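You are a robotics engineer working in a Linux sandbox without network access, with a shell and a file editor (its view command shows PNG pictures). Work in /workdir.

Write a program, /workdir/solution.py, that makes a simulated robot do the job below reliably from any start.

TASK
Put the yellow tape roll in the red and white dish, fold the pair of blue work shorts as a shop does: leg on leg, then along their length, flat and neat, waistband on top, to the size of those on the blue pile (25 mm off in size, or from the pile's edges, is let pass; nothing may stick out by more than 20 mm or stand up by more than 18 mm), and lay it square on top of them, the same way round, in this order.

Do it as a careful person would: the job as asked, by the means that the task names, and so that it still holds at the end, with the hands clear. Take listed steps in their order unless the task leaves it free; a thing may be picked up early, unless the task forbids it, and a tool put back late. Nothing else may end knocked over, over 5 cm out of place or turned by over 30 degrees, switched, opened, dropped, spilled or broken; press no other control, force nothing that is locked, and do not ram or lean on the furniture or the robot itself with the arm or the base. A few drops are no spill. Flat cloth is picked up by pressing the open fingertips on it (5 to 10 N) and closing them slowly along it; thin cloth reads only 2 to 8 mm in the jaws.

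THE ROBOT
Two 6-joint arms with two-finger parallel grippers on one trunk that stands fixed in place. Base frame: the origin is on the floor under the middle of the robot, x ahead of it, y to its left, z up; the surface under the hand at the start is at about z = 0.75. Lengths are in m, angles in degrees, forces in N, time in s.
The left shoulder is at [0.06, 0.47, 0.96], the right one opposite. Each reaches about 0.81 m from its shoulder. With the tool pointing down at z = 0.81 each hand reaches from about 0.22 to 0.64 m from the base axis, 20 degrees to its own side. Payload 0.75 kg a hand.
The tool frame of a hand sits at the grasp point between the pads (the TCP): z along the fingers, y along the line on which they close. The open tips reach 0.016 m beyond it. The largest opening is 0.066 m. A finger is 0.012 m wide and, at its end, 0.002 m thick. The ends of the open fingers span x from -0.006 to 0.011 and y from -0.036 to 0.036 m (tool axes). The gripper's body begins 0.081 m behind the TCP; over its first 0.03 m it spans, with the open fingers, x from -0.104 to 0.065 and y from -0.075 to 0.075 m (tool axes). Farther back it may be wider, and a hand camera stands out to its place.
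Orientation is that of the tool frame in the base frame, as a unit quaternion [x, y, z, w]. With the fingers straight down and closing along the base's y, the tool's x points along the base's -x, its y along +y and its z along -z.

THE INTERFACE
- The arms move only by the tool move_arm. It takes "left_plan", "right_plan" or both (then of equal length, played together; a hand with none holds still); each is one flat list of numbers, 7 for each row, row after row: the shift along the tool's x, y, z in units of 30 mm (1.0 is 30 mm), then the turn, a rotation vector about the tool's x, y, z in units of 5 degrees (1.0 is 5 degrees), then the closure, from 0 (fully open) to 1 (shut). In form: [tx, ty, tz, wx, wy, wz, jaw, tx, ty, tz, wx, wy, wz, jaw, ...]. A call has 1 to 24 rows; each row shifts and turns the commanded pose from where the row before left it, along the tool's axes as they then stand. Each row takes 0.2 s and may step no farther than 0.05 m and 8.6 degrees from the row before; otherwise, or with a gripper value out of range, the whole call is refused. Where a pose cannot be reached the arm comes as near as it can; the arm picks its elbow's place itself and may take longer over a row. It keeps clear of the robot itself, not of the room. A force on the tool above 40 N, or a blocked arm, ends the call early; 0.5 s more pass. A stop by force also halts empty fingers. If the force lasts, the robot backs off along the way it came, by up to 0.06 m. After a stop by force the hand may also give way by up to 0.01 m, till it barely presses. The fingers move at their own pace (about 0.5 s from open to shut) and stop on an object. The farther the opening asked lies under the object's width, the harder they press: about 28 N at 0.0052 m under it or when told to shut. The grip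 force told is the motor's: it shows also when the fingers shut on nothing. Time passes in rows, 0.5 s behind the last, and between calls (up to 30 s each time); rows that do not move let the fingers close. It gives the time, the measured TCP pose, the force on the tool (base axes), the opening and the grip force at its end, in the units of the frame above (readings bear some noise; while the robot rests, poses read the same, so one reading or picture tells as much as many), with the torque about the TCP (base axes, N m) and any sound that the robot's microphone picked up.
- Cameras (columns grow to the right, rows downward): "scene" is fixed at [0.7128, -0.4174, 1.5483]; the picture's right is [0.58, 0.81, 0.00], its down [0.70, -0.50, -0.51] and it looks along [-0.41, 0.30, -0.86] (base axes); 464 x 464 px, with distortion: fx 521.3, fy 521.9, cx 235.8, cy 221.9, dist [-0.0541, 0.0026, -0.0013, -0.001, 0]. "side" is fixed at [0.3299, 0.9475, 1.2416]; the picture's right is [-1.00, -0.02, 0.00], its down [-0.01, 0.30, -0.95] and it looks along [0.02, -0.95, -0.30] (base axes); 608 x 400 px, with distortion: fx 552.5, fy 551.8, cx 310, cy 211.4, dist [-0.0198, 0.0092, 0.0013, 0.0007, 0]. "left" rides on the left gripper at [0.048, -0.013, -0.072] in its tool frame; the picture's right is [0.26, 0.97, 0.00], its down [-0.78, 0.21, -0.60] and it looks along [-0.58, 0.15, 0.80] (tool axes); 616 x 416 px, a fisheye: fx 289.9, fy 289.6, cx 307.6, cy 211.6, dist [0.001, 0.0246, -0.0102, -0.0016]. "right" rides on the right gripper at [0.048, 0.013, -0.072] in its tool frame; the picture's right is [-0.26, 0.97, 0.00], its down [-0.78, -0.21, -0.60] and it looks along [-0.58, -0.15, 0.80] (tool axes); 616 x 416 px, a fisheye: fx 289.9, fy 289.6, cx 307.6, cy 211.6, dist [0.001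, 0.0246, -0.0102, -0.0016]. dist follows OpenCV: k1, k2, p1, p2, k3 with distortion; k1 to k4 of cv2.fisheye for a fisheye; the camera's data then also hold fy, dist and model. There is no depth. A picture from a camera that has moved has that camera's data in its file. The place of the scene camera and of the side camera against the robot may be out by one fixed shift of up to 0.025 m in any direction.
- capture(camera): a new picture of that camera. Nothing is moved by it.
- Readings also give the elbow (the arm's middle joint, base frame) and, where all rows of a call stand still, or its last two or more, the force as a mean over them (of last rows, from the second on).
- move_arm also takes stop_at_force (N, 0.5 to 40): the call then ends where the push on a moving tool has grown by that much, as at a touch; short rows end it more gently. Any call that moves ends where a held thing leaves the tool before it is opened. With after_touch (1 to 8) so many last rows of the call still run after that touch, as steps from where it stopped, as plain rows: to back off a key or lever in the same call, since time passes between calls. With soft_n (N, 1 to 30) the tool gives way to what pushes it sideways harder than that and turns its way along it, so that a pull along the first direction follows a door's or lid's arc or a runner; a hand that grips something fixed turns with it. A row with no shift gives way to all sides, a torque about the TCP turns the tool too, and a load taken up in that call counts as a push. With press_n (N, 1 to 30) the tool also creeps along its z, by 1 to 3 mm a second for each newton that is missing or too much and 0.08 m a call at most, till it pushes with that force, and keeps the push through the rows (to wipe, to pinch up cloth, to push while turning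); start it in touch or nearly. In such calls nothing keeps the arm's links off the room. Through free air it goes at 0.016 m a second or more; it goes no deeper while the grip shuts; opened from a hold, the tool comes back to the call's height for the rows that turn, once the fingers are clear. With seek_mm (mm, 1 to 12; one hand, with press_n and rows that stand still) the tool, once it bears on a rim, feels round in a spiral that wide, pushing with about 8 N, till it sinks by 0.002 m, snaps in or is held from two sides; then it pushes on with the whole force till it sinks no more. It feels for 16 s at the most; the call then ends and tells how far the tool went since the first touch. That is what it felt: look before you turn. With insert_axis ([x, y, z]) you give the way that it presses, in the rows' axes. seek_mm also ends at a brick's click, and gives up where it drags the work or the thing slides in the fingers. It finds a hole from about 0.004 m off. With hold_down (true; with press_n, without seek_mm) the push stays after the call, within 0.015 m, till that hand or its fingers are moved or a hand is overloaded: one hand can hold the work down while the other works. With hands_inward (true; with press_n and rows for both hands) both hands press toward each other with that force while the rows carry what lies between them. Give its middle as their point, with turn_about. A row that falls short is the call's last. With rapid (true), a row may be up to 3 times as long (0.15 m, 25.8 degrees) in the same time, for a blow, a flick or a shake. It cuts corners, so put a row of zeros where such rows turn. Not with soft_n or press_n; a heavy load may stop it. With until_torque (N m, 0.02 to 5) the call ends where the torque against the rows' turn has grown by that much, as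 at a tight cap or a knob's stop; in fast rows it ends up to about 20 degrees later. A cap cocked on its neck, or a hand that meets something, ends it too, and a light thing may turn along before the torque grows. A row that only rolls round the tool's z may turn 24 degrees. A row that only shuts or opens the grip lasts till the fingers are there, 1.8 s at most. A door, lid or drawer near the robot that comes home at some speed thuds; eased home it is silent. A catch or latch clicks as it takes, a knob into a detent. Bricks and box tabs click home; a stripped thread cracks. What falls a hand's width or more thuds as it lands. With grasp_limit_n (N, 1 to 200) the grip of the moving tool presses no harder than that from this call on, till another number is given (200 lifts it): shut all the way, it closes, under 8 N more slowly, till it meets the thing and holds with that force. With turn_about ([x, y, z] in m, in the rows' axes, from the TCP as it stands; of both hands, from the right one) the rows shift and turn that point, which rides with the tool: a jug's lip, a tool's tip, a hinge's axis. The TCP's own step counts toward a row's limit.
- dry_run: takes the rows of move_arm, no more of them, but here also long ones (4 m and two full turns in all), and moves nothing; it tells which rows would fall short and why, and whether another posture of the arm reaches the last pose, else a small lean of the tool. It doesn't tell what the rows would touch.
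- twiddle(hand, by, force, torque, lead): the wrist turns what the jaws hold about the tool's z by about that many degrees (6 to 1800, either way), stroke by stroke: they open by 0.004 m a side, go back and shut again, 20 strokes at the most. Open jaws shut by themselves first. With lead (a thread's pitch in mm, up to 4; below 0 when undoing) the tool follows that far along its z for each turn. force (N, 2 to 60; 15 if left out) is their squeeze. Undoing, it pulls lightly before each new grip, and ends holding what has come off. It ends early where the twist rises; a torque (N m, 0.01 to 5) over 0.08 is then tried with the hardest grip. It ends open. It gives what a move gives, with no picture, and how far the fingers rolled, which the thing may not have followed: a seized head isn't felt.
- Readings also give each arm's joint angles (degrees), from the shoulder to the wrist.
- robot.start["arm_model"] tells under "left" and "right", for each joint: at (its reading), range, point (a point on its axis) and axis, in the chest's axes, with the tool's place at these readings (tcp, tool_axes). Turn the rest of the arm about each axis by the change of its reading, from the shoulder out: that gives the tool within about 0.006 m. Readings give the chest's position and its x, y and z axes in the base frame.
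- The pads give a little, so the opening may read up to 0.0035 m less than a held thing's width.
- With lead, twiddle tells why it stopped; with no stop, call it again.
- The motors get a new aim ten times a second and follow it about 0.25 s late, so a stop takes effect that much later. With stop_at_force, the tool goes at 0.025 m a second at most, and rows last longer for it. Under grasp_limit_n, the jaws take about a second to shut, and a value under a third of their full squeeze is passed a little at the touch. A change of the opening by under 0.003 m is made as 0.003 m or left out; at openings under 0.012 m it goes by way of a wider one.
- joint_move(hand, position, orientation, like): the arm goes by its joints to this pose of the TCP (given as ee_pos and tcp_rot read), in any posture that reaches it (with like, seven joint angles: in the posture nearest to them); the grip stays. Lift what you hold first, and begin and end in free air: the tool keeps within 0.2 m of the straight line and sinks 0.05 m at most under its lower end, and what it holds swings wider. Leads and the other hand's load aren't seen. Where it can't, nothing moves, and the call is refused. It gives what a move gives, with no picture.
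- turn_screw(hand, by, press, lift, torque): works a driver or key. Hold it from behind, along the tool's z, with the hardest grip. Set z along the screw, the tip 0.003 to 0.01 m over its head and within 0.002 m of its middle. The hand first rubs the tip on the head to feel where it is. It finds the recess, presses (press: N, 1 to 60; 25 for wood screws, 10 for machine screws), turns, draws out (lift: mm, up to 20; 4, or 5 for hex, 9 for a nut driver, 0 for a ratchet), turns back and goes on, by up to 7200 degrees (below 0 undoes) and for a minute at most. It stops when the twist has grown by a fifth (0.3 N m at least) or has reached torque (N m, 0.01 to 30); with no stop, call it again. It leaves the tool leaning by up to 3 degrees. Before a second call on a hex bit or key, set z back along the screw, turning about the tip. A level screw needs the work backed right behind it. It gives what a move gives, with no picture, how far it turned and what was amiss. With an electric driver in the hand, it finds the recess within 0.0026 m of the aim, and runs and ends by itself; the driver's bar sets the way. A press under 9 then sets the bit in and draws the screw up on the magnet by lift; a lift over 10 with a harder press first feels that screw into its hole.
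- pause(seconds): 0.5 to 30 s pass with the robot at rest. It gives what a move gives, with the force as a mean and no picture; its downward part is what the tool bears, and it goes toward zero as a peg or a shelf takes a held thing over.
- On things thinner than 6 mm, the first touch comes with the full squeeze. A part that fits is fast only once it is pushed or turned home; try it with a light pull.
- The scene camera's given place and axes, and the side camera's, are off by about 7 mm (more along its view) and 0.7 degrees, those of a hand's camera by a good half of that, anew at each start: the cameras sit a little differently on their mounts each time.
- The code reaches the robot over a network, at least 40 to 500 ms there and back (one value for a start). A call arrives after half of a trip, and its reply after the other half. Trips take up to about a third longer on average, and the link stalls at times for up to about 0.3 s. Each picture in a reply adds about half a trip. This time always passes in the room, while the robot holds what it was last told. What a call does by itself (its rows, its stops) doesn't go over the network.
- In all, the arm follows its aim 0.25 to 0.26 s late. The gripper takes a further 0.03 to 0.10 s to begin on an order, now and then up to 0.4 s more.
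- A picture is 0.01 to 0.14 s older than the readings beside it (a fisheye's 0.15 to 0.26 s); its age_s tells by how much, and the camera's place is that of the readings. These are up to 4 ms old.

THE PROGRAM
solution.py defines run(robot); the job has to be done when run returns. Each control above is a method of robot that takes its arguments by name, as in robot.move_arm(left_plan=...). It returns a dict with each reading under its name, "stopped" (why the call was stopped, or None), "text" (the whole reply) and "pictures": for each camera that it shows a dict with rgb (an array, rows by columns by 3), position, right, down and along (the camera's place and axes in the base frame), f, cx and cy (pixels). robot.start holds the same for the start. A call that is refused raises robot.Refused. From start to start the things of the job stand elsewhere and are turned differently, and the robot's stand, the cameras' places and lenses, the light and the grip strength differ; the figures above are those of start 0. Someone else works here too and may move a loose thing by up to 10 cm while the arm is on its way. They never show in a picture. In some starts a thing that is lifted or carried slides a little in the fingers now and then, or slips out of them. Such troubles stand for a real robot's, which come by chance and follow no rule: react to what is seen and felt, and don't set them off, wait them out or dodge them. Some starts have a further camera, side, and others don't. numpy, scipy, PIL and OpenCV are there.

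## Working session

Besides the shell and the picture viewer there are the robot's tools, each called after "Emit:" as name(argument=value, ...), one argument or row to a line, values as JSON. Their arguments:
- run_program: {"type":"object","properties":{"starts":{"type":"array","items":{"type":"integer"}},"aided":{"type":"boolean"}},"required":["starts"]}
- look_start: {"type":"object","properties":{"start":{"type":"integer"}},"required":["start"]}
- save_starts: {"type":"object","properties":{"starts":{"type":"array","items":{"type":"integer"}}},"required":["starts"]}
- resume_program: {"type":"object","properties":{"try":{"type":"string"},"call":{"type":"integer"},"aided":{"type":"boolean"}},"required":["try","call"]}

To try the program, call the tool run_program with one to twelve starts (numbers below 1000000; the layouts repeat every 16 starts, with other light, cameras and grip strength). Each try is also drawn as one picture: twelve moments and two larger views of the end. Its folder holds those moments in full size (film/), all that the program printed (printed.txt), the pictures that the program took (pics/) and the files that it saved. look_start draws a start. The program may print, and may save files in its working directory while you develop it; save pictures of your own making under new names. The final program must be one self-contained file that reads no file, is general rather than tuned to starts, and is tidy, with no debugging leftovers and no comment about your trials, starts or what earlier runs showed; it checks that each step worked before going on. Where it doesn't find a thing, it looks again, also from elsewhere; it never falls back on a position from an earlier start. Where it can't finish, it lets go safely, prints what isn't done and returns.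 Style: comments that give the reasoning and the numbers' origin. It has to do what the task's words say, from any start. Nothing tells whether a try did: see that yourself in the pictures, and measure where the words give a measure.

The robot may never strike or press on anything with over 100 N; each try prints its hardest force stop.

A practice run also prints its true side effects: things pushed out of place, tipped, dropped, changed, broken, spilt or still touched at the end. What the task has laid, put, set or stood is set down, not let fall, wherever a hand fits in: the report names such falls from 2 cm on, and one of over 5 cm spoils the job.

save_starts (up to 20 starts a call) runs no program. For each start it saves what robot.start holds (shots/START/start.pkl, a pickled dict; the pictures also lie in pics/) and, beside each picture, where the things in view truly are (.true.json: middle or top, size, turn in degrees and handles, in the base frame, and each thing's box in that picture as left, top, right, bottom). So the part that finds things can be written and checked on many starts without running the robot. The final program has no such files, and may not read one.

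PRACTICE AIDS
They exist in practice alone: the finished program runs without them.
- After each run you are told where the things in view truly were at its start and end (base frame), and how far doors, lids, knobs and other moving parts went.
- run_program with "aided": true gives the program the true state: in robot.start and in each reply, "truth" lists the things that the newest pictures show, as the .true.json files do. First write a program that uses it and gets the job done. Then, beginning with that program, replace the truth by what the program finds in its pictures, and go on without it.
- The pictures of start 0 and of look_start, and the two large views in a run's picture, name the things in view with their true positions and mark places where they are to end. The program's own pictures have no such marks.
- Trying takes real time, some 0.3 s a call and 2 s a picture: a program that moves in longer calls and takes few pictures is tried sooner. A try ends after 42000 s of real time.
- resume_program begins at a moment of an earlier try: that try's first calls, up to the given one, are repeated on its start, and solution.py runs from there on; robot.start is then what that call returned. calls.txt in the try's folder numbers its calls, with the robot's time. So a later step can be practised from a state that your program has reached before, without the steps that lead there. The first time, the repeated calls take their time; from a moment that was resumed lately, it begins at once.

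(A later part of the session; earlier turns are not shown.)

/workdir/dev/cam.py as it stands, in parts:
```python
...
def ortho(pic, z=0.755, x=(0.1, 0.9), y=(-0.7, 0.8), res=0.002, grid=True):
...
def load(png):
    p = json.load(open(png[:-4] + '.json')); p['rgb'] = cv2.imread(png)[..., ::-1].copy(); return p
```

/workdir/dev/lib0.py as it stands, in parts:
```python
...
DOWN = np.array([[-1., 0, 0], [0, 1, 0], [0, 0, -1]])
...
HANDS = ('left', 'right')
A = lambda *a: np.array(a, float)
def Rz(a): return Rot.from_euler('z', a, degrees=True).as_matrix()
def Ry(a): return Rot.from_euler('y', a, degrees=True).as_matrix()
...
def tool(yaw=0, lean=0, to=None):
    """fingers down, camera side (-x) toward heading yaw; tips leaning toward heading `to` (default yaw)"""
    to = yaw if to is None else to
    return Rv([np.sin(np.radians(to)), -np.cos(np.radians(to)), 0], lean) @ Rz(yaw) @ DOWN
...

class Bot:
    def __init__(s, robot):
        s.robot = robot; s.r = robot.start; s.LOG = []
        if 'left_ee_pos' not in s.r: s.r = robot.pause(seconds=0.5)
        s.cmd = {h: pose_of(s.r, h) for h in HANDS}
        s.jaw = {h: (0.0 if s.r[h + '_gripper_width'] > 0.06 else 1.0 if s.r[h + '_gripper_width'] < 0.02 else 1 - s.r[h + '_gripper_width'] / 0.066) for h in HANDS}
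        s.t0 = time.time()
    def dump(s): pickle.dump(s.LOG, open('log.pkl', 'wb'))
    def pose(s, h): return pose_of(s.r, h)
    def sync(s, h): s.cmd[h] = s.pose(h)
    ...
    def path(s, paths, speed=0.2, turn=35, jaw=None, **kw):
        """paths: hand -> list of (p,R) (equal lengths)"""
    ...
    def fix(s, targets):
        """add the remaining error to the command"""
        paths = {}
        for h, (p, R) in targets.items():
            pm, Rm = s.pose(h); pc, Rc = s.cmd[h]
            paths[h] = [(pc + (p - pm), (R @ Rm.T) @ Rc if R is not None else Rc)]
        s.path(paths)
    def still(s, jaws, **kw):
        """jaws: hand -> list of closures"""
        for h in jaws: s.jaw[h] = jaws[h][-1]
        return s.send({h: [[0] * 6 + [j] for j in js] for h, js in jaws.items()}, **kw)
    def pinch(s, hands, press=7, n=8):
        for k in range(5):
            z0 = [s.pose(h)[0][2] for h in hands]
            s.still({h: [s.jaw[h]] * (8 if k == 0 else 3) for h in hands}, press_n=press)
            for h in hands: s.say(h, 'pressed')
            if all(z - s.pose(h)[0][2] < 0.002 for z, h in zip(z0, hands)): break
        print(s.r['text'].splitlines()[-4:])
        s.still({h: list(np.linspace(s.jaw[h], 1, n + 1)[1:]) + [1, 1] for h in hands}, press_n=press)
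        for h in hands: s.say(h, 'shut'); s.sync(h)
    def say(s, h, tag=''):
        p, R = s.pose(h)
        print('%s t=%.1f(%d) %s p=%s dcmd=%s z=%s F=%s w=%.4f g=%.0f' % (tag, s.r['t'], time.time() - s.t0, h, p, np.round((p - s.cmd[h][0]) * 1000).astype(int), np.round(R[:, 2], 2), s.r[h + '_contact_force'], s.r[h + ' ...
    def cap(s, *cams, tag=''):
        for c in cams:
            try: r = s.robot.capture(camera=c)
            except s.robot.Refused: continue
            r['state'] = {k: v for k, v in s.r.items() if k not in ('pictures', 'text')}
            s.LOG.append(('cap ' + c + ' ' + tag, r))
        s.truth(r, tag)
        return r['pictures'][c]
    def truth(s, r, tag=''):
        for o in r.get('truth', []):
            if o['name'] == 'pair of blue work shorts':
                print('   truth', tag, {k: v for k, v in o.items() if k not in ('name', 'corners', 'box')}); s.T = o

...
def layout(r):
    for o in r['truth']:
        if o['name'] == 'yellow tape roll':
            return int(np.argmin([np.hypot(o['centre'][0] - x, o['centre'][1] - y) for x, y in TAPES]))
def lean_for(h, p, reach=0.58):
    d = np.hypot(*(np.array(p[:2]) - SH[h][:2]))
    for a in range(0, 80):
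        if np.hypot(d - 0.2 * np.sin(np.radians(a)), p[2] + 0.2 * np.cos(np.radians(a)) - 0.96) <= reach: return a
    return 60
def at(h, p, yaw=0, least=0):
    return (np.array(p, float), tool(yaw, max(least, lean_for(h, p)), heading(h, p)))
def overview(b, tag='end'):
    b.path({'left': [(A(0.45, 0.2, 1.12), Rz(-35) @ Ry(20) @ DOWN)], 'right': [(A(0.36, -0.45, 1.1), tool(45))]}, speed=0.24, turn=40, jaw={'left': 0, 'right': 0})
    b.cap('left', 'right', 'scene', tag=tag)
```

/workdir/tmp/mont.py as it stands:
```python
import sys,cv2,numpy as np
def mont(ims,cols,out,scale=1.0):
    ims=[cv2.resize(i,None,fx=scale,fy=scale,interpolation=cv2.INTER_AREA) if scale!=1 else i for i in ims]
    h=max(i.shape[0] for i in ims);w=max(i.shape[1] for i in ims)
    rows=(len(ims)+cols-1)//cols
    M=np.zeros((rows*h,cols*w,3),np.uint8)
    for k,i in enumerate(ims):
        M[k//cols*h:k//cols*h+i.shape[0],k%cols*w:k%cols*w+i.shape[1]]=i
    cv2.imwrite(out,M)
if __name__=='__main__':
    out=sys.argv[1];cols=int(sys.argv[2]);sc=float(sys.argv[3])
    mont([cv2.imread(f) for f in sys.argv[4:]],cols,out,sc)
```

Emit:
run_program(
  starts=[0,1,2,7,8,10,12],
  aided=true,
)

```text
start 0: the program ran to its end; ended at 35 s after 21 calls; force stops 0; side effects: none; picture: runs/006_start0/film.png
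truly, at the start (base frame, m): yellow tape roll middle [0.468, -0.373, 0.759], turned -129.0 degrees; pocket dish top [0.302, -0.403, 0.758], turned -93.0 degrees; pair of blue work shorts middle [0.461, 0.02, 0.753], its own corners (two of the hem, then the upper outer ends) [[0.223, 0.337, 0.756], [0.223, -0.297, 0.756], [0.703, -0.178, 0.757], [0.702, 0.214, 0.761]], the middle of its top edge [0.703, 0.02, 0.752], 100% lying open; red and white dish middle [0.302, -0.403, 0.767], turned -93.0 degrees
truly, at the end (base frame, m): yellow tape roll middle [0.468, -0.373, 0.759], turned -129.0 degrees; pocket dish top [0.302, -0.403, 0.758], turned -93.0 degrees; pair of blue work shorts middle [0.426, 0.154, 0.759], its own corners (two of the hem, then the upper outer ends) [[0.438, 0.217, 0.77], [0.202, -0.065, 0.752], [0.669, 0.097, 0.755], [0.469, 0.276, 0.776]], the middle of its top edge [0.638, 0.288, 0.766], 52% lying open; red and white dish middle [0.302, -0.403, 0.767], turned -93.0 degrees
layout 0
pressed t=5.6(72) left p=[0.432  0.2645 0.7687] dcmd=[ 2 -6 -1] z=[ 0.02 -0.02 -1.  ] F=[-2.8, 2.0, 12.7] w=0.0659 g=0
pressed t=6.8(121) left p=[0.4319 0.2645 0.7688] dcmd=[ 2 -6 -1] z=[ 0.02 -0.02 -1.  ] F=[-2.5, 2.0, 11.0] w=0.0659 g=0
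['right_elbow: [0.0641, -0.47, 1.266]', "left joints allow a turn about the tool's z of: [200.0, -140.0]", 'chest position: [-0.0002, 0.0001, 0.96]', 'chest axes: [[1.0, 0.0, 0.0002], [0.0, 1.0, 0.0001], [-0.0002, -0.0001, 1.0]]']
shut t=19.3(482) left p=[0.4331 0.2624 0.768 ] dcmd=[ 3 -8 -2] z=[ 0.02 -0.03 -1.  ] F=[-2.8, 1.7, 11.5] w=0.0072 g=11
   truth pinched {'centre': [0.461, 0.03, 0.753], 'top_z': 0.775, 'own_corners': [[0.246, 0.349, 0.752], [0.228, -0.288, 0.754], [0.696, -0.169, 0.755], [0.7, 0.226, 0.759]], 'lies_open': 0.98, 'neck': [0.699, 0.03, 0.752]}
 t=22.5(547) left p=[0.4272 0.4393 0.9486] dcmd=[ -3  -1 -21] z=[-0.05  0.01 -1.  ] F=[1.7, -0.6, -7.4] w=0.0036 g=28
   truth dragged {'centre': [0.438, 0.258, 0.787], 'top_z': 0.951, 'own_corners': [[0.353, 0.398, 0.784], [0.203, -0.061, 0.754], [0.668, 0.096, 0.755], [0.62, 0.484, 0.776]], 'lies_open': 0.75, 'neck': [0.648, 0.295, 0.752]}
angle 4.732608173174736 mid [0.38313995 0.2719979 ] tgt [0.40211626 0.04278206]
   truth apex {'centre': [0.423, 0.221, 0.786], 'top_z': 0.956, 'own_corners': [[0.363, 0.366, 0.79], [0.203, -0.061, 0.754], [0.668, 0.097, 0.755], [0.485, 0.39, 0.757]], 'lies_open': 0.62, 'neck': [0.644, 0.295, 0.755]}
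 t=28.1(661) left p=[0.4001 0.0511 0.783 ] dcmd=[ -2   8 -12] z=[-0.01  0.02 -1.  ] F=[-9.4, 12.8, 1.6] w=0.0036 g=28
   truth down {'centre': [0.426, 0.154, 0.759], 'top_z': 0.799, 'own_corners': [[0.438, 0.216, 0.77], [0.202, -0.065, 0.752], [0.669, 0.097, 0.755], [0.469, 0.275, 0.777]], 'lies_open': 0.52, 'neck': [0.638, 0.288, 0.766]}
   truth end {'centre': [0.426, 0.154, 0.759], 'top_z': 0.799, 'own_corners': [[0.438, 0.217, 0.77], [0.202, -0.065, 0.752], [0.669, 0.097, 0.755], [0.469, 0.276, 0.776]], 'lies_open': 0.52, 'neck': [0.638, 0.288, 0.766]}

start 1: the program ran to its end; ended at 35 s after 21 calls; force stops 0; side effects: none; picture: runs/006_start1/film.png
truly, at the start (base frame, m): yellow tape roll middle [0.492, -0.317, 0.759], turned -62.0 degrees; pocket dish top [0.304, -0.387, 0.758], turned -103.0 degrees; pair of blue work shorts middle [0.461, 0.02, 0.753], its own corners (two of the hem, then the upper outer ends) [[0.223, 0.337, 0.756], [0.223, -0.297, 0.756], [0.703, -0.178, 0.757], [0.702, 0.215, 0.761]], the middle of its top edge [0.703, 0.02, 0.752], 100% lying open; red and white dish middle [0.304, -0.387, 0.767], turned -103.0 degrees
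truly, at the end (base frame, m): yellow tape roll middle [0.492, -0.317, 0.759], turned -62.0 degrees; pocket dish top [0.304, -0.387, 0.758], turned -103.0 degrees; pair of blue work shorts middle [0.442, 0.122, 0.758], its own corners (two of the hem, then the upper outer ends) [[0.331, 0.162, 0.771], [0.213, -0.09, 0.752], [0.677, 0.079, 0.755], [0.492, 0.24, 0.777]], the middle of its top edge [0.65, 0.257, 0.771], 50% lying open; red and white dish middle [0.304, -0.387, 0.767], turned -103.0 degrees
layout 1
pressed t=6.4(74) left p=[0.4328 0.2909 0.7692] dcmd=[ 3 -4 -1] z=[ 0.02 -0.02 -1.  ] F=[-1.4, 2.1, 11.3] w=0.0462 g=1
pressed t=7.6(106) left p=[0.4328 0.2909 0.7692] dcmd=[ 3 -4 -1] z=[ 0.02 -0.02 -1.  ] F=[0.0, 1.2, 11.1] w=0.0460 g=0
['right_elbow: [0.066, -0.4701, 1.2662]', "left joints allow a turn about the tool's z of: [110.0, -240.0]", 'chest position: [-0.0002, -0.0003, 0.9601]', 'chest axes: [[1.0, 0.0, 0.0002], [0.0, 1.0, 0.0001], [-0.0002, -0.0001, 1.0]]']
shut t=15.6(342) left p=[0.434  0.2902 0.7688] dcmd=[ 4 -5 -1] z=[ 0.02 -0.03 -1.  ] F=[-3.5, 2.2, 10.4] w=0.0062 g=4
   truth pinched {'centre': [0.463, 0.021, 0.752], 'top_z': 0.767, 'own_corners': [[0.251, 0.351, 0.754], [0.223, -0.298, 0.754], [0.703, -0.178, 0.755], [0.699, 0.217, 0.759]], 'lies_open': 1.0, 'neck': [0.701, 0.022, 0.752]}
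 t=19.0(429) left p=[0.4268 0.4619 0.9496] dcmd=[ -3  -3 -20] z=[-0.05  0.   -1.  ] F=[1.1, -1.6, -6.5] w=0.0036 g=33
   truth dragged {'centre': [0.444, 0.244, 0.779], 'top_z': 0.943, 'own_corners': [[0.37, 0.412, 0.784], [0.213, -0.088, 0.754], [0.676, 0.08, 0.755], [0.628, 0.47, 0.76]], 'lies_open': 0.8, 'neck': [0.651, 0.277, 0.752]}
angle 6.019508452904911 mid [0.38561579 0.24895963] tgt [ 0.41235689 -0.00463437]
   truth apex {'centre': [0.435, 0.196, 0.782], 'top_z': 0.964, 'own_corners': [[0.348, 0.332, 0.779], [0.213, -0.089, 0.754], [0.677, 0.08, 0.755], [0.499, 0.387, 0.758]], 'lies_open': 0.63, 'neck': [0.649, 0.278, 0.752]}
 t=24.8(553) left p=[0.4099 0.0027 0.785 ] dcmd=[ -2   7 -10] z=[ 0.02 -0.03 -1.  ] F=[-10.1, 13.8, 3.9] w=0.0036 g=33
   truth down {'centre': [0.442, 0.122, 0.758], 'top_z': 0.792, 'own_corners': [[0.332, 0.162, 0.77], [0.213, -0.09, 0.752], [0.677, 0.079, 0.755], [0.492, 0.239, 0.778]], 'lies_open': 0.5, 'neck': [0.651, 0.256, 0.772]}
   truth end {'centre': [0.442, 0.122, 0.758], 'top_z': 0.791, 'own_corners': [[0.331, 0.162, 0.771], [0.213, -0.09, 0.752], [0.677, 0.079, 0.755], [0.492, 0.24, 0.777]], 'lies_open': 0.5, 'neck': [0.65, 0.257, 0.771]}

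start 2: the program ran to its end; ended at 28 s after 21 calls; force stops 0; side effects: none; picture: runs/006_start2/film.png
truly, at the start (base frame, m): yellow tape roll middle [0.426, -0.334, 0.759], turned -81.0 degrees; pocket dish top [0.293, -0.393, 0.758], turned -81.0 degrees; pair of blue work shorts middle [0.461, 0.02, 0.753], its own corners (two of the hem, then the upper outer ends) [[0.223, 0.337, 0.756], [0.223, -0.297, 0.756], [0.703, -0.178, 0.757], [0.702, 0.214, 0.761]], the middle of its top edge [0.703, 0.02, 0.752], 100% lying open; red and white dish middle [0.293, -0.393, 0.767], turned -81.0 degrees
truly, at the end (base frame, m): yellow tape roll middle [0.426, -0.334, 0.759], turned -81.0 degrees; pocket dish top [0.293, -0.393, 0.758], turned -81.0 degrees; pair of blue work shorts middle [0.458, 0.157, 0.759], its own corners (two of the hem, then the upper outer ends) [[0.358, 0.236, 0.768], [0.24, -0.074, 0.752], [0.697, 0.113, 0.755], [0.517, 0.253, 0.775]], the middle of its top edge [0.662, 0.301, 0.765], 52% lying open; red and white dish middle [0.293, -0.393, 0.767], turned -81.0 degrees
layout 2
pressed t=6.0(81) left p=[0.4635 0.2745 0.7682] dcmd=[ 4 -6 -2] z=[ 0.02 -0.02 -1.  ] F=[-1.0, 1.1, 13.5] w=0.0400 g=0
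pressed t=7.2(117) left p=[0.4634 0.2745 0.7682] dcmd=[ 3 -6 -2] z=[ 0.02 -0.02 -1.  ] F=[-1.3, -0.9, 12.5] w=0.0400 g=0
['right_elbow: [0.0659, -0.47, 1.266]', "left joints allow a turn about the tool's z of: [200.0, -150.0]", 'chest position: [-0.0001, -0.0, 0.96]', 'chest axes: [[1.0, 0.0, 0.0002], [0.0, 1.0, 0.0001], [-0.0002, -0.0001, 1.0]]']
shut t=14.4(330) left p=[0.4637 0.2729 0.7682] dcmd=[ 4 -7 -2] z=[ 0.02 -0.03 -1.  ] F=[-0.5, 0.0, 11.6] w=0.0071 g=8
   truth pinched {'centre': [0.462, 0.027, 0.753], 'top_z': 0.767, 'own_corners': [[0.232, 0.344, 0.752], [0.227, -0.292, 0.755], [0.699, -0.173, 0.755], [0.703, 0.222, 0.759]], 'lies_open': 1.0, 'neck': [0.701, 0.027, 0.752]}
 t=17.4(414) left p=[0.4556 0.4494 0.9463] dcmd=[ -4  -1 -24] z=[-0.06 -0.   -1.  ] F=[-0.7, -0.8, -7.5] w=0.0068 g=6
   truth dragged {'centre': [0.456, 0.258, 0.783], 'top_z': 0.942, 'own_corners': [[0.343, 0.357, 0.775], [0.24, -0.073, 0.754], [0.696, 0.113, 0.755], [0.636, 0.494, 0.782]], 'lies_open': 0.78, 'neck': [0.662, 0.309, 0.752]}
angle 8.266445047643494 mid [0.4289604  0.27478149] tgt [0.4634668  0.03727505]
   truth apex {'centre': [0.449, 0.225, 0.782], 'top_z': 0.954, 'own_corners': [[0.34, 0.357, 0.77], [0.24, -0.073, 0.754], [0.697, 0.113, 0.755], [0.5, 0.382, 0.757]], 'lies_open': 0.63, 'neck': [0.661, 0.309, 0.752]}
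 t=22.7(529) left p=[0.46   0.0453 0.7832] dcmd=[ -3   8 -12] z=[ 0.02 -0.03 -1.  ] F=[-13.7, 15.5, 2.7] w=0.0068 g=7
   truth down {'centre': [0.458, 0.157, 0.759], 'top_z': 0.792, 'own_corners': [[0.358, 0.235, 0.768], [0.24, -0.074, 0.752], [0.697, 0.112, 0.755], [0.517, 0.253, 0.775]], 'lies_open': 0.52, 'neck': [0.662, 0.301, 0.765]}
   truth end {'centre': [0.458, 0.157, 0.759], 'top_z': 0.792, 'own_corners': [[0.358, 0.236, 0.768], [0.24, -0.074, 0.752], [0.697, 0.113, 0.755], [0.517, 0.253, 0.775]], 'lies_open': 0.52, 'neck': [0.662, 0.301, 0.765]}

start 7: the program ran to its end; ended at 24 s after 21 calls; force stops 0; side effects: none; picture: runs/006_start7/film.png
truly, at the start (base frame, m): yellow tape roll middle [0.46, -0.39, 0.759], turned -86.0 degrees; pocket dish top [0.28, -0.411, 0.758], turned -102.0 degrees; pair of blue work shorts middle [0.461, 0.02, 0.753], its own corners (two of the hem, then the upper outer ends) [[0.223, 0.337, 0.756], [0.223, -0.297, 0.756], [0.703, -0.178, 0.757], [0.702, 0.214, 0.761]], the middle of its top edge [0.703, 0.02, 0.752], 100% lying open; red and white dish middle [0.28, -0.411, 0.767], turned -102.0 degrees
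truly, at the end (base frame, m): yellow tape roll middle [0.46, -0.39, 0.759], turned -86.0 degrees; pocket dish top [0.28, -0.411, 0.758], turned -102.0 degrees; pair of blue work shorts middle [0.466, 0.132, 0.76], its own corners (two of the hem, then the upper outer ends) [[0.353, 0.205, 0.773], [0.238, -0.083, 0.752], [0.698, 0.095, 0.754], [0.502, 0.224, 0.794]], the middle of its top edge [0.643, 0.276, 0.767], 49% lying open; red and white dish middle [0.28, -0.411, 0.767], turned -102.0 degrees
layout 7
pressed t=6.4(88) left p=[0.4743 0.275  0.7667] dcmd=[ 4 -5 -3] z=[ 0.02 -0.03 -1.  ] F=[-2.0, 0.8, 16.7] w=0.0660 g=0
pressed t=7.6(137) left p=[0.4742 0.275  0.7667] dcmd=[ 4 -5 -3] z=[ 0.02 -0.03 -1.  ] F=[-1.1, 0.7, 15.0] w=0.0660 g=0
['right_elbow: [0.0659, -0.4699, 1.266]', "left joints allow a turn about the tool's z of: [110.0, -240.0]", 'chest position: [-0.0003, -0.0002, 0.9601]', 'chest axes: [[1.0, 0.0, 0.0003], [0.0, 1.0, 0.0001], [-0.0003, -0.0001, 1.0]]']
shut t=11.3(300) left p=[0.4738 0.2731 0.7662] dcmd=[ 4 -7 -4] z=[ 0.02 -0.03 -1.  ] F=[-9.0, 2.5, 14.9] w=0.0040 g=33
   truth pinched {'centre': [0.464, 0.025, 0.753], 'top_z': 0.778, 'own_corners': [[0.271, 0.362, 0.752], [0.225, -0.297, 0.755], [0.703, -0.171, 0.755], [0.687, 0.223, 0.759]], 'lies_open': 0.99, 'neck': [0.696, 0.028, 0.752]}
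 t=14.2(388) left p=[0.468  0.4489 0.9434] dcmd=[ -2  -1 -27] z=[-0.06  0.01 -1.  ] F=[-0.7, -0.7, -7.3] w=0.0040 g=33
   truth dragged {'centre': [0.464, 0.242, 0.785], 'top_z': 0.952, 'own_corners': [[0.369, 0.38, 0.757], [0.238, -0.081, 0.754], [0.697, 0.098, 0.755], [0.6, 0.478, 0.767]], 'lies_open': 0.73, 'neck': [0.65, 0.292, 0.752]}
angle 7.380856284175337 mid [0.44223022 0.26510405] tgt [0.47306165 0.02709266]
   truth apex {'centre': [0.458, 0.2, 0.785], 'top_z': 0.968, 'own_corners': [[0.346, 0.338, 0.757], [0.238, -0.082, 0.754], [0.697, 0.098, 0.755], [0.481, 0.346, 0.757]], 'lies_open': 0.6, 'neck': [0.649, 0.291, 0.752]}
 t=19.2(509) left p=[0.4698 0.0376 0.781 ] dcmd=[ -3  11 -14] z=[ 0.07 -0.07 -0.99] F=[-12.1, 13.8, 2.7] w=0.0040 g=33
   truth down {'centre': [0.465, 0.133, 0.76], 'top_z': 0.798, 'own_corners': [[0.353, 0.207, 0.773], [0.238, -0.083, 0.752], [0.698, 0.095, 0.754], [0.496, 0.227, 0.794]], 'lies_open': 0.49, 'neck': [0.643, 0.275, 0.768]}
   truth end {'centre': [0.466, 0.132, 0.76], 'top_z': 0.806, 'own_corners': [[0.353, 0.205, 0.773], [0.238, -0.083, 0.752], [0.698, 0.095, 0.754], [0.502, 0.224, 0.794]], 'lies_open': 0.49, 'neck': [0.643, 0.276, 0.767]}

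start 8: the program ran to its end; ended at 16 s after 12 calls; force stops 0; side effects: none; picture: runs/006_start8/film.png
truly, at the start (base frame, m): yellow tape roll middle [0.447, -0.381, 0.759], turned -121.0 degrees; pocket dish top [0.267, -0.413, 0.758], turned -102.0 degrees; pair of blue work shorts middle [0.461, 0.02, 0.753], its own corners (two of the hem, then the upper outer ends) [[0.223, 0.337, 0.756], [0.223, -0.297, 0.756], [0.703, -0.178, 0.757], [0.702, 0.215, 0.761]], the middle of its top edge [0.703, 0.02, 0.752], 100% lying open; red and white dish middle [0.267, -0.413, 0.767], turned -102.0 degrees
truly, at the end (base frame, m): yellow tape roll middle [0.447, -0.381, 0.759], turned -121.0 degrees; pocket dish top [0.267, -0.413, 0.758], turned -102.0 degrees; pair of blue work shorts middle [0.504, 0.005, 0.754], its own corners (two of the hem, then the upper outer ends) [[0.169, 0.201, 0.755], [0.444, -0.35, 0.751], [0.802, -0.031, 0.755], [0.576, 0.292, 0.76]], the middle of its top edge [0.688, 0.133, 0.752], 91% lying open; red and white dish middle [0.267, -0.413, 0.767], turned -102.0 degrees; folded pair of blue work shorts middle [0.421, 0.521, 0.774], turned -91.0 degrees; folded pair of blue work shorts middle [0.416, 0.515, 0.758], turned -94.0 degrees
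layout 8
 t=5.4(84) left p=[0.6015 0.1664 0.7727] dcmd=[ 2 -4  1] z=[ 0.17 -0.11 -0.98] F=[-17.3, 8.5, 7.8] w=0.0660 g=0
 t=5.4(84) right p=[ 0.305  -0.0989  0.7692] dcmd=[ 5  1 -3] z=[ 0.01  0.01 -1.  ] F=[-0.9, -1.1, 10.4] w=0.0660 g=0
   truth pressed {'centre': [0.463, 0.02, 0.752], 'top_z': 0.768, 'own_corners': [[0.228, 0.339, 0.754], [0.223, -0.296, 0.755], [0.703, -0.179, 0.756], [0.703, 0.212, 0.76]], 'lies_open': 1.0, 'neck': [0.704, 0.018, 0.752]}
 t=8.7(234) left p=[0.6059 0.1765 0.7726] dcmd=[ 6 -6  1] z=[ 0.2  -0.05 -0.98] F=[14.8, -9.3, 8.9] w=0.0655 g=0
 t=8.7(234) right p=[ 0.4083 -0.1695  0.7687] dcmd=[-2  5 -3] z=[ 0.01  0.   -1.  ] F=[-10.0, -4.2, 7.4] w=0.0657 g=0
   truth rot {'centre': [0.503, 0.003, 0.753], 'top_z': 0.771, 'own_corners': [[0.217, 0.285, 0.755], [0.375, -0.362, 0.752], [0.753, -0.147, 0.755], [0.698, 0.234, 0.76]], 'lies_open': 0.95, 'neck': [0.727, 0.045, 0.752]}
 t=11.5(358) left p=[0.5231 0.1989 0.7724] dcmd=[13 -3  0] z=[ 0.21  0.03 -0.98] F=[14.3, -6.4, 10.9] w=0.0655 g=0
 t=11.5(358) right p=[ 0.4865 -0.1966  0.7682] dcmd=[-2  4 -4] z=[ 0.01  0.01 -1.  ] F=[-12.0, -5.3, 7.6] w=0.0657 g=0
   truth rot {'centre': [0.506, 0.003, 0.755], 'top_z': 0.787, 'own_corners': [[0.169, 0.201, 0.755], [0.44, -0.351, 0.751], [0.803, -0.038, 0.755], [0.584, 0.29, 0.759]], 'lies_open': 0.91, 'neck': [0.693, 0.128, 0.752]}
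   truth end {'centre': [0.504, 0.005, 0.754], 'top_z': 0.789, 'own_corners': [[0.169, 0.201, 0.755], [0.444, -0.35, 0.751], [0.802, -0.031, 0.755], [0.576, 0.292, 0.76]], 'lies_open': 0.91, 'neck': [0.688, 0.133, 0.752]}

start 10: the program ran to its end; ended at 15 s after 12 calls; force stops 0; side effects: none; picture: runs/006_start10/film.png
truly, at the start (base frame, m): yellow tape roll middle [0.472, -0.365, 0.759], turned -118.0 degrees; pocket dish top [0.277, -0.418, 0.758], turned -84.0 degrees; pair of blue work shorts middle [0.461, 0.02, 0.753], its own corners (two of the hem, then the upper outer ends) [[0.223, 0.337, 0.756], [0.223, -0.297, 0.756], [0.703, -0.178, 0.757], [0.702, 0.215, 0.761]], the middle of its top edge [0.703, 0.02, 0.752], 100% lying open; red and white dish middle [0.277, -0.418, 0.767], turned -84.0 degrees
truly, at the end (base frame, m): yellow tape roll middle [0.473, -0.367, 0.759], turned -119.0 degrees; pocket dish top [0.277, -0.418, 0.758], turned -84.0 degrees; pair of blue work shorts middle [0.508, 0.01, 0.754], its own corners (two of the hem, then the upper outer ends) [[0.205, 0.241, 0.755], [0.432, -0.352, 0.752], [0.798, -0.036, 0.755], [0.579, 0.29, 0.76]], the middle of its top edge [0.688, 0.129, 0.752], 89% lying open; red and white dish middle [0.277, -0.418, 0.767], turned -84.0 degrees; folded pair of blue work shorts middle [0.463, 0.52, 0.774], turned -90.0 degrees; folded pair of blue work shorts middle [0.457, 0.513, 0.758], turned -92.0 degrees
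layout 10
 t=5.0(70) left p=[0.6032 0.1649 0.7668] dcmd=[ 3 -5 -5] z=[ 0.18 -0.11 -0.98] F=[-18.2, 10.1, 10.6] w=0.0000 g=23
 t=5.0(70) right p=[ 0.3048 -0.0958  0.7672] dcmd=[ 5  4 -5] z=[ 0.02  0.01 -1.  ] F=[-2.6, -4.4, 14.0] w=0.0000 g=26
   truth pressed {'centre': [0.464, 0.019, 0.752], 'top_z': 0.768, 'own_corners': [[0.232, 0.339, 0.754], [0.223, -0.296, 0.756], [0.703, -0.179, 0.756], [0.706, 0.21, 0.76]], 'lies_open': 1.0, 'neck': [0.705, 0.016, 0.752]}
 t=8.2(215) left p=[0.6055 0.1681 0.7666] dcmd=[  6 -14  -5] z=[ 0.21 -0.07 -0.97] F=[13.3, -9.9, 11.3] w=0.0000 g=24
 t=8.2(215) right p=[ 0.4082 -0.1649  0.7673] dcmd=[-2  9 -5] z=[ 0.01  0.01 -1.  ] F=[-10.8, -4.3, 11.2] w=0.0000 g=26
   truth rot {'centre': [0.496, 0.003, 0.753], 'top_z': 0.783, 'own_corners': [[0.228, 0.3, 0.755], [0.309, -0.318, 0.755], [0.737, -0.165, 0.755], [0.707, 0.218, 0.76]], 'lies_open': 0.93, 'neck': [0.722, 0.029, 0.752]}
 t=10.8(333) left p=[0.5288 0.1957 0.7675] dcmd=[19 -6 -5] z=[ 0.23  0.01 -0.97] F=[15.4, -6.9, 13.4] w=0.0000 g=23
 t=10.8(333) right p=[ 0.4869 -0.1923  0.7675] dcmd=[-2  9 -5] z=[ 0.01  0.01 -1.  ] F=[-12.6, -4.7, 10.0] w=0.0000 g=26
   truth rot {'centre': [0.511, 0.007, 0.754], 'top_z': 0.788, 'own_corners': [[0.204, 0.242, 0.755], [0.426, -0.35, 0.752], [0.799, -0.05, 0.755], [0.594, 0.284, 0.76]], 'lies_open': 0.88, 'neck': [0.695, 0.119, 0.752]}
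   truth end {'centre': [0.508, 0.01, 0.754], 'top_z': 0.789, 'own_corners': [[0.205, 0.241, 0.755], [0.432, -0.352, 0.752], [0.798, -0.036, 0.755], [0.579, 0.29, 0.76]], 'lies_open': 0.89, 'neck': [0.688, 0.129, 0.752]}

start 12: the program ran to its end; ended at 27 s after 23 calls; force stops 0; side effects: none; picture: runs/006_start12/film.png
truly, at the start (base frame, m): yellow tape roll middle [0.495, -0.333, 0.759], turned -98.0 degrees; pocket dish top [0.279, -0.415, 0.758], turned -112.0 degrees; pair of blue work shorts middle [0.461, 0.02, 0.753], its own corners (two of the hem, then the upper outer ends) [[0.223, 0.337, 0.756], [0.223, -0.297, 0.756], [0.703, -0.178, 0.757], [0.702, 0.215, 0.761]], the middle of its top edge [0.703, 0.02, 0.752], 100% lying open; red and white dish middle [0.279, -0.415, 0.767], turned -112.0 degrees
truly, at the end (base frame, m): yellow tape roll middle [0.495, -0.333, 0.759], turned -98.0 degrees; pocket dish top [0.279, -0.415, 0.758], turned -112.0 degrees; pair of blue work shorts middle [0.436, 0.139, 0.774], its own corners (two of the hem, then the upper outer ends) [[0.322, 0.045, 0.751], [0.335, -0.051, 0.759], [0.538, 0.004, 0.769], [0.516, 0.189, 0.751]], the middle of its top edge [0.564, 0.1, 0.766], 28% lying open; red and white dish middle [0.279, -0.415, 0.767], turned -112.0 degrees; folded pair of blue work shorts middle [0.376, 0.515, 0.774], turned -90.0 degrees; folded pair of blue work shorts middle [0.371, 0.509, 0.758], turned -93.0 degrees
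layout 12
pressed t=5.7(78) left p=[0.4524 0.0156 0.77  ] dcmd=[ 2 -4 -2] z=[ 0.07 -0.08 -0.99] F=[-12.7, 14.1, 12.5] w=0.0659 g=0
pressed t=7.1(148) left p=[0.4527 0.0154 0.77  ] dcmd=[ 3 -5 -2] z=[ 0.07 -0.08 -0.99] F=[-11.9, 13.0, 13.3] w=0.0659 g=0
['right_elbow: [0.057, -0.4699, 1.2659]', "left joints allow a turn about the tool's z of: [220.0, -120.0]", 'chest position: [-0.0004, -0.0, 0.96]', 'chest axes: [[1.0, 0.0, 0.0002], [0.0, 1.0, 0.0], [-0.0002, 0.0, 1.0]]']
shut t=10.6(323) left p=[0.4566 0.014  0.7676] dcmd=[ 7 -6 -4] z=[ 0.08 -0.1  -0.99] F=[-0.8, 1.2, 12.6] w=0.0065 g=20
   truth  {'centre': [0.457, 0.016, 0.771], 'top_z': 0.877, 'own_corners': [[0.223, 0.266, 0.766], [0.224, -0.247, 0.763], [0.676, -0.147, 0.776], [0.67, 0.17, 0.78]], 'lies_open': 0.83, 'neck': [0.689, 0.018, 0.752]}
   truth  {'centre': [0.449, 0.009, 0.856], 'top_z': 1.057, 'own_corners': [[0.316, 0.016, 0.762], [0.286, -0.097, 0.752], [0.527, -0.103, 0.778], [0.523, 0.128, 0.79]], 'lies_open': 0.21, 'neck': [0.534, 0.062, 0.758]}
   truth  {'centre': [0.437, 0.142, 0.775], 'top_z': 0.817, 'own_corners': [[0.323, 0.045, 0.751], [0.343, -0.05, 0.76], [0.544, 0.013, 0.768], [0.516, 0.189, 0.751]], 'lies_open': 0.28, 'neck': [0.564, 0.101, 0.767]}
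   truth end {'centre': [0.436, 0.139, 0.774], 'top_z': 0.82, 'own_corners': [[0.322, 0.045, 0.751], [0.335, -0.051, 0.759], [0.538, 0.004, 0.769], [0.516, 0.189, 0.751]], 'lies_open': 0.28, 'neck': [0.564, 0.1, 0.766]}
```

```bash
cd /workdir; ls runs
```

```text
002_start14
003_start0
004_start2
005_start0
005_start14
005_start2
006_start0
006_start1
006_start10
006_start12
006_start2
006_start7
006_start8
```

```bash
cd /workdir; cat > tmp/pk.py <<'E'
# usage: pk.py out cols scale  run:start:cam:idx ...
import sys,glob,cv2
sys.path.insert(0,'tmp')
from mont import mont
ims=[]
for a in sys.argv[4:]:
    run,starts,cam,idxs=a.split(':')
    for s in starts.split(','):
        d=sorted(glob.glob(f'runs/{int(run):03d}_start{s}'))[0]
        for c in cam.split(','):
            fs=sorted(glob.glob(f'{d}/pics/*_{c}.png'))
            for i in idxs.split(','):
                try: f=fs[int(i)]
                except IndexError: continue
                im=cv2.imread(f); cv2.putText(im,f'{run}/{s} '+f.split('/')[-1][:-4],(5,20),0,0.7,(0,255,255),2); ims.append(im)
mont(ims,int(sys.argv[2]),sys.argv[1],float(sys.argv[3]))
E
python3 tmp/pk.py tmp/a.png 4 0.7 6:0:scene:-4,-3,-2,-1 6:1,2,7,8,10,12:left:-1 6:12:side:-3,-2
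```

```text
(no output)
```

View /workdir/tmp/a.png

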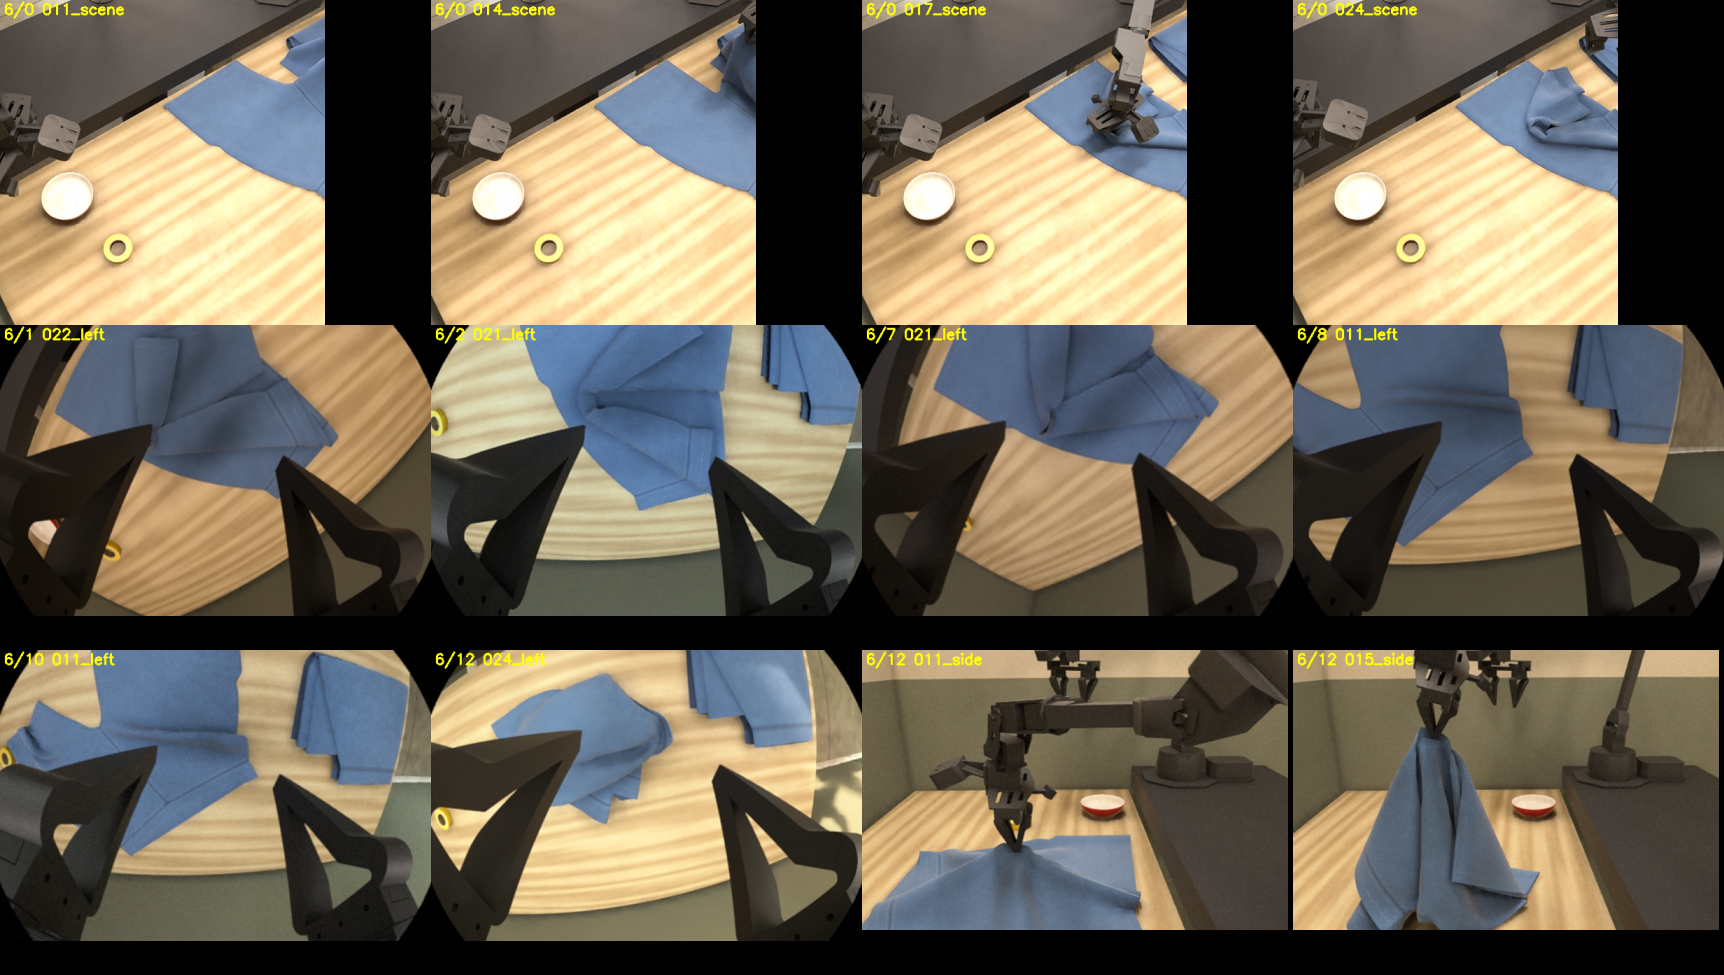

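```bash
cd /workdir
python3 -c "
import sys;sys.path[:0]=['dev','tmp']
from cam import *;from mont import mont
from scipy.optimize import least_squares
from scipy.spatial.transform import Rotation as Rot
ims=[]
for s,c in ((0,'scene'),(14,'scene'),(0,'side'),(2,'scene')):
    ims.append(ortho(load(f'shots/{s}/pics/000_{c}.png'),z=0.82,x=(0.0,0.3),y=(-0.6,0.6),res=0.0015))
for s,c in ((0,'scene'),(14,'scene'),(0,'side'),(2,'scene')):
    ims.append(ortho(load(f'shots/{s}/pics/000_{c}.png'),z=0.75,x=(0.0,0.3),y=(-0.6,0.6),res=0.0015))
mont([ims[i] for i in (0,4,1,5,2,6,3,7)],2,'tmp/a.png')
"
```

```text
(no output)
```

View /workdir/tmp/a.png

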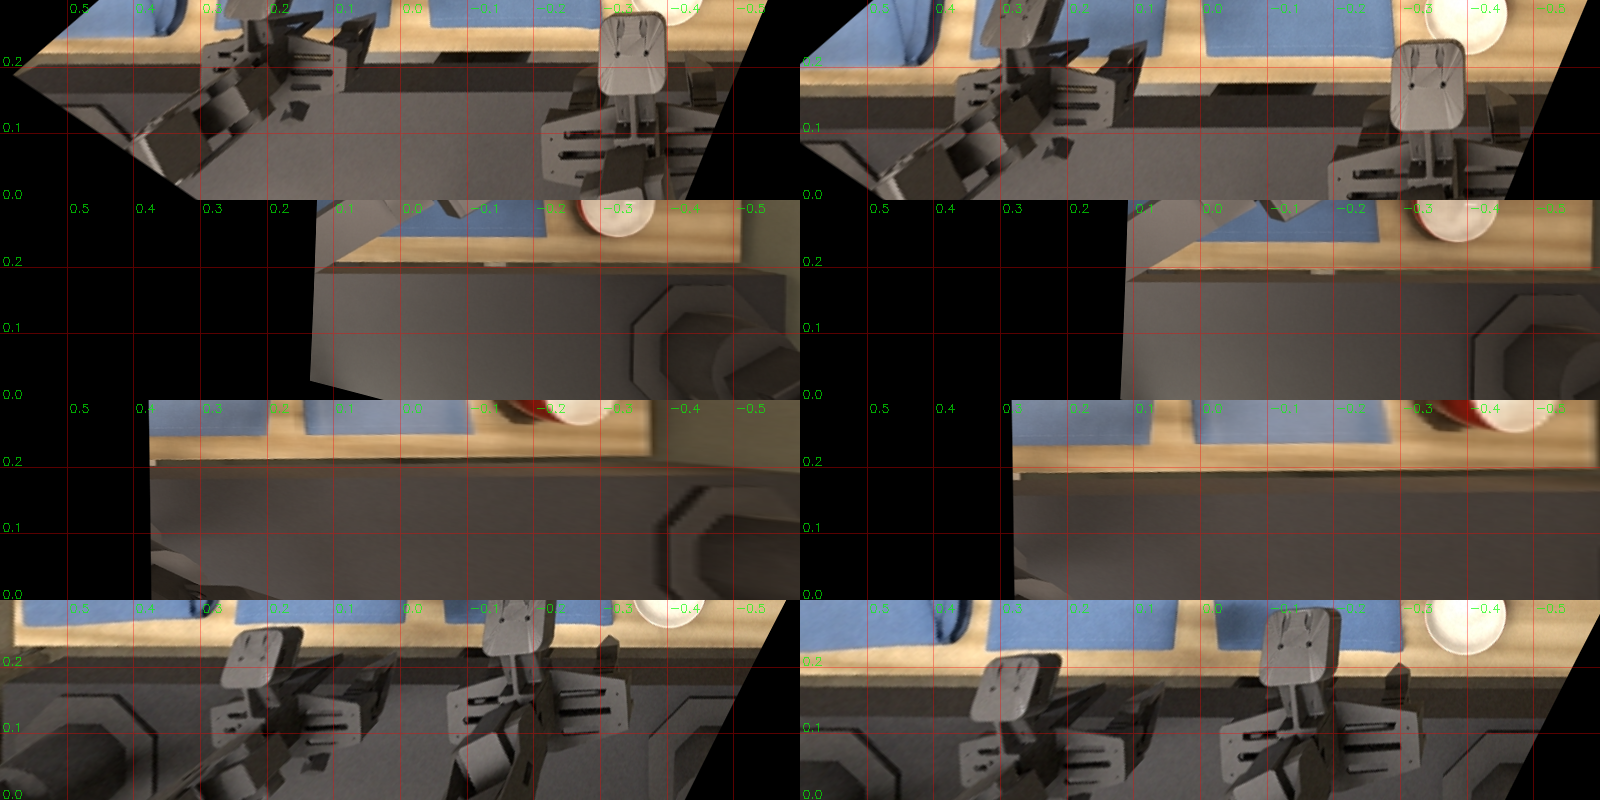

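```bash
cd /workdir
python3 - <<'E'
s=open('dev/lib0.py').read()
a=s.index("    def pinch(s"); b=s.index("    def say(s")
s=s[:a]+'''    def press(s, hands, press=7):
        for k in range(5):
            z0 = [s.pose(h)[0][2] for h in hands]
            s.still({h: [s.jaw[h]] * (5 if k == 0 else 3) for h in hands}, press_n=press)
            if all(z - s.pose(h)[0][2] < 0.003 for z, h in zip(z0, hands)): break
        for h in hands: s.say(h, 'pressed%d' % k)
    def pinch(s, hands, press=7, n=2):
        s.press(hands, press)
        s.still({h: list(np.linspace(s.jaw[h], 1, n + 1)[1:]) for h in hands}, press_n=press)
        for h in hands: s.say(h, 'shut'); s.sync(h)
'''+s[b:]
s=s.replace("        print('%s t=","        dbg('%s t=").replace("print('   truth', tag, {k: v for k, v in o.items() if k not in ('name', 'corners', 'box')})","dbg('   truth', tag, o['own_corners'], 'top', o['top_z'], 'neck', o.get('neck'))")
s=s.replace("class Bot:","""def dbg(*a):
    with open('dbg.txt', 'a') as f: print(*a, file=f)
def R2(a): return Rz(a)[:2, :2]
class Bot:""")
s=s.replace("""    b.path({'left': [(A(0.45, 0.2, 1.12), Rz(-35) @ Ry(20) @ DOWN)], 'right': [(A(0.36, -0.45, 1.1), tool(45))]}""","""    b.path({'left': [(A(0.42, 0.2, 1.1), Rz(-60) @ Ry(25) @ DOWN)], 'right': [(A(0.42, -0.3, 1.1), Rz(60) @ Ry(15) @ DOWN)]}""")
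open('dev/lib0.py','w').write(s)
E
cat > dev/f1.py <<'E'
def lower_frame(b):
    c = np.array(b.T['own_corners']); H, W = c[1, :2], c[2, :2]
    phi = np.degrees(np.arctan2(*(W - H)[::-1]) - np.arctan2(0.119, 0.48))
    O = (H + W) / 2 - R2(phi) @ A(0.24, -0.2575)
    return O, phi
def fold1(b, phi1=60, alpha=45, P=(0.375, -0.105), opening=0.036, shift=(0, 0), speed=0.12, yend=0.06):
    jaw = 1 - opening / 0.066
    # slide the hem corner inward
    b.path({'left': [at('left', [0.272, 0.265, 0.85], -90), at('left', [0.272, 0.265, 0.766], -90)], 'right': [at('right', [0.3, -0.3, 0.95], 30)] * 2}, jaw={'left': 0.2, 'right': jaw})
    b.press(['left'], 4)
    b.path({'left': [at('left', [0.268, 0.16, 0.766], -80), at('left', [0.28, yend, 0.766], -68)]}, press_n=4, speed=0.1)
    b.say('left', 'slid'); b.sync('left')
    b.path({'left': [at('left', [0.29, yend + 0.01, 0.88], -68), at('left', [0.5, 0.2, 0.9], -24)]}, jaw={'left': 0.2})
    b.cap('scene', 'right', tag='slid')
    c = np.array(b.T['own_corners'])
    ins = opening / 2 + 0.005
    gh = c[0, :2] + R2(25) @ (ins * A(np.cos(np.radians(-65)), np.sin(np.radians(-65))) + A(0.012, 0))
    gw = c[3, :2] + ins * A(np.cos(np.radians(246)), np.sin(np.radians(246))) + A(-0.012, 0)
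    Rw = tool(-24, lean_for('left', [*gw, 0.765], 0.585)); Rh = tool(50, 1.15 * lean_for('right', [*gh, 0.765], 0.59))
    b.path({'left': [(A(*gw, 0.83), Rw), (A(*gw, 0.775), Rw)], 'right': [(A(*gh, 0.87), Rh), (A(*gh, 0.775), Rh)]}, jaw={'left': jaw})
    b.fix({'left': (A(*gw, 0.772), Rw), 'right': (A(*gh, 0.772), Rh)})
    b.cap('left', 'right', tag='above')
    b.pinch(HANDS)
    b.cap('left', 'right', tag='pinched')
    loc = {'right': A(0.012 + (opening + 0.005) * 0.42, 0.317 - (opening + 0.005) * 0.91), 'left': A(0.468 - (opening + 0.005) * 0.41, 0.196 - (opening + 0.005) * 0.91)}
    O0 = A(0.223, 0.02); P = np.array(P)
    def flap(h, O, phi, al, k=1.0, z0=0.77):
        u, v = loc[h]
        return A(*(O + R2(phi) @ A(u, k * v * np.cos(np.radians(al)))), z0 + k * v * np.sin(np.radians(al)))
    paths = {'left': [at('left', [*gw, 0.80], -24)], 'right': [at('right', [*gh, 0.86], 50)]}
    for f in (0.15, 0.3, 0.5, 0.75, 1.0):
        phi = phi1 * f; O = P + R2(phi) @ (O0 - P) + f * np.array(shift)
        al = alpha * min(1, 0.5 + f)
        paths['left'].append(at('left', flap('left', O, phi, al), -24 + phi * 1.2))
        pr = flap('right', O, phi, al + 25 * (1 - f) + 10, 0.97)
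        paths['right'].append(at('right', pr, 50 + 15 * f))
    b.path(paths, speed=speed)
    for h in HANDS: b.say(h, 'pivoted')
    b.cap('scene', 'side', tag='pivoted')
    O, phi = lower_frame(b); dbg('frame', O, phi, 'planned', P + R2(phi1) @ (O0 - P) + shift)
    paths = {h: [] for h in HANDS}
    for al, k in ((90, 0.9), (130, 0.88), (160, 0.93)):
        f = al / 180
        paths['left'].append(at('left', flap('left', O, phi, al, k), phi + 24 * (2 * f - 1)))
        paths['right'].append(at('right', flap('right', O, phi, al, k), phi - 25 * (2 * f - 1)))
    b.path(paths, speed=speed)
    b.cap('scene', 'side', 'left', 'right', tag='over')
    O, phi = lower_frame(b); dbg('frame', O, phi)
    T = {'left': at('left', flap('left', O, phi, 180, 1, 0.79), phi + 24), 'right': at('right', flap('right', O, phi, 180, 1, 0.79), phi - 25)}
    b.path({h: [T[h]] for h in HANDS}, speed=speed); b.fix(T)
    for h in HANDS: b.say(h, 'down')
    b.cap('scene', 'left', 'right', tag='down')
    b.still({h: [0.3] for h in HANDS})
    out = A(*(R2(phi) @ A(0, -0.03)), 0.03)
    b.path({h: [at(h, T[h][0] + out, phi), at(h, T[h][0] + out + [0, 0, 0.08], phi)] for h in HANDS})
    overview(b, 'fold1')
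E
cat > dev/e4.py <<'E'
def run(robot):
    b = Bot(robot); k = layout(robot.start)
    try:
        V = {0: dict(), 1: dict(phi1=75), 2: dict(alpha=30), 3: dict(alpha=60, shift=(0, 0.04)), 4: dict(opening=0.05), 5: dict(opening=0.028, shift=(0.02, 0.05))}
        fold1(b, **V[k])
    finally:
        b.dump()
E
cat dev/lib0.py dev/f1.py dev/e4.py > solution.py
```

```text
(no output)
```

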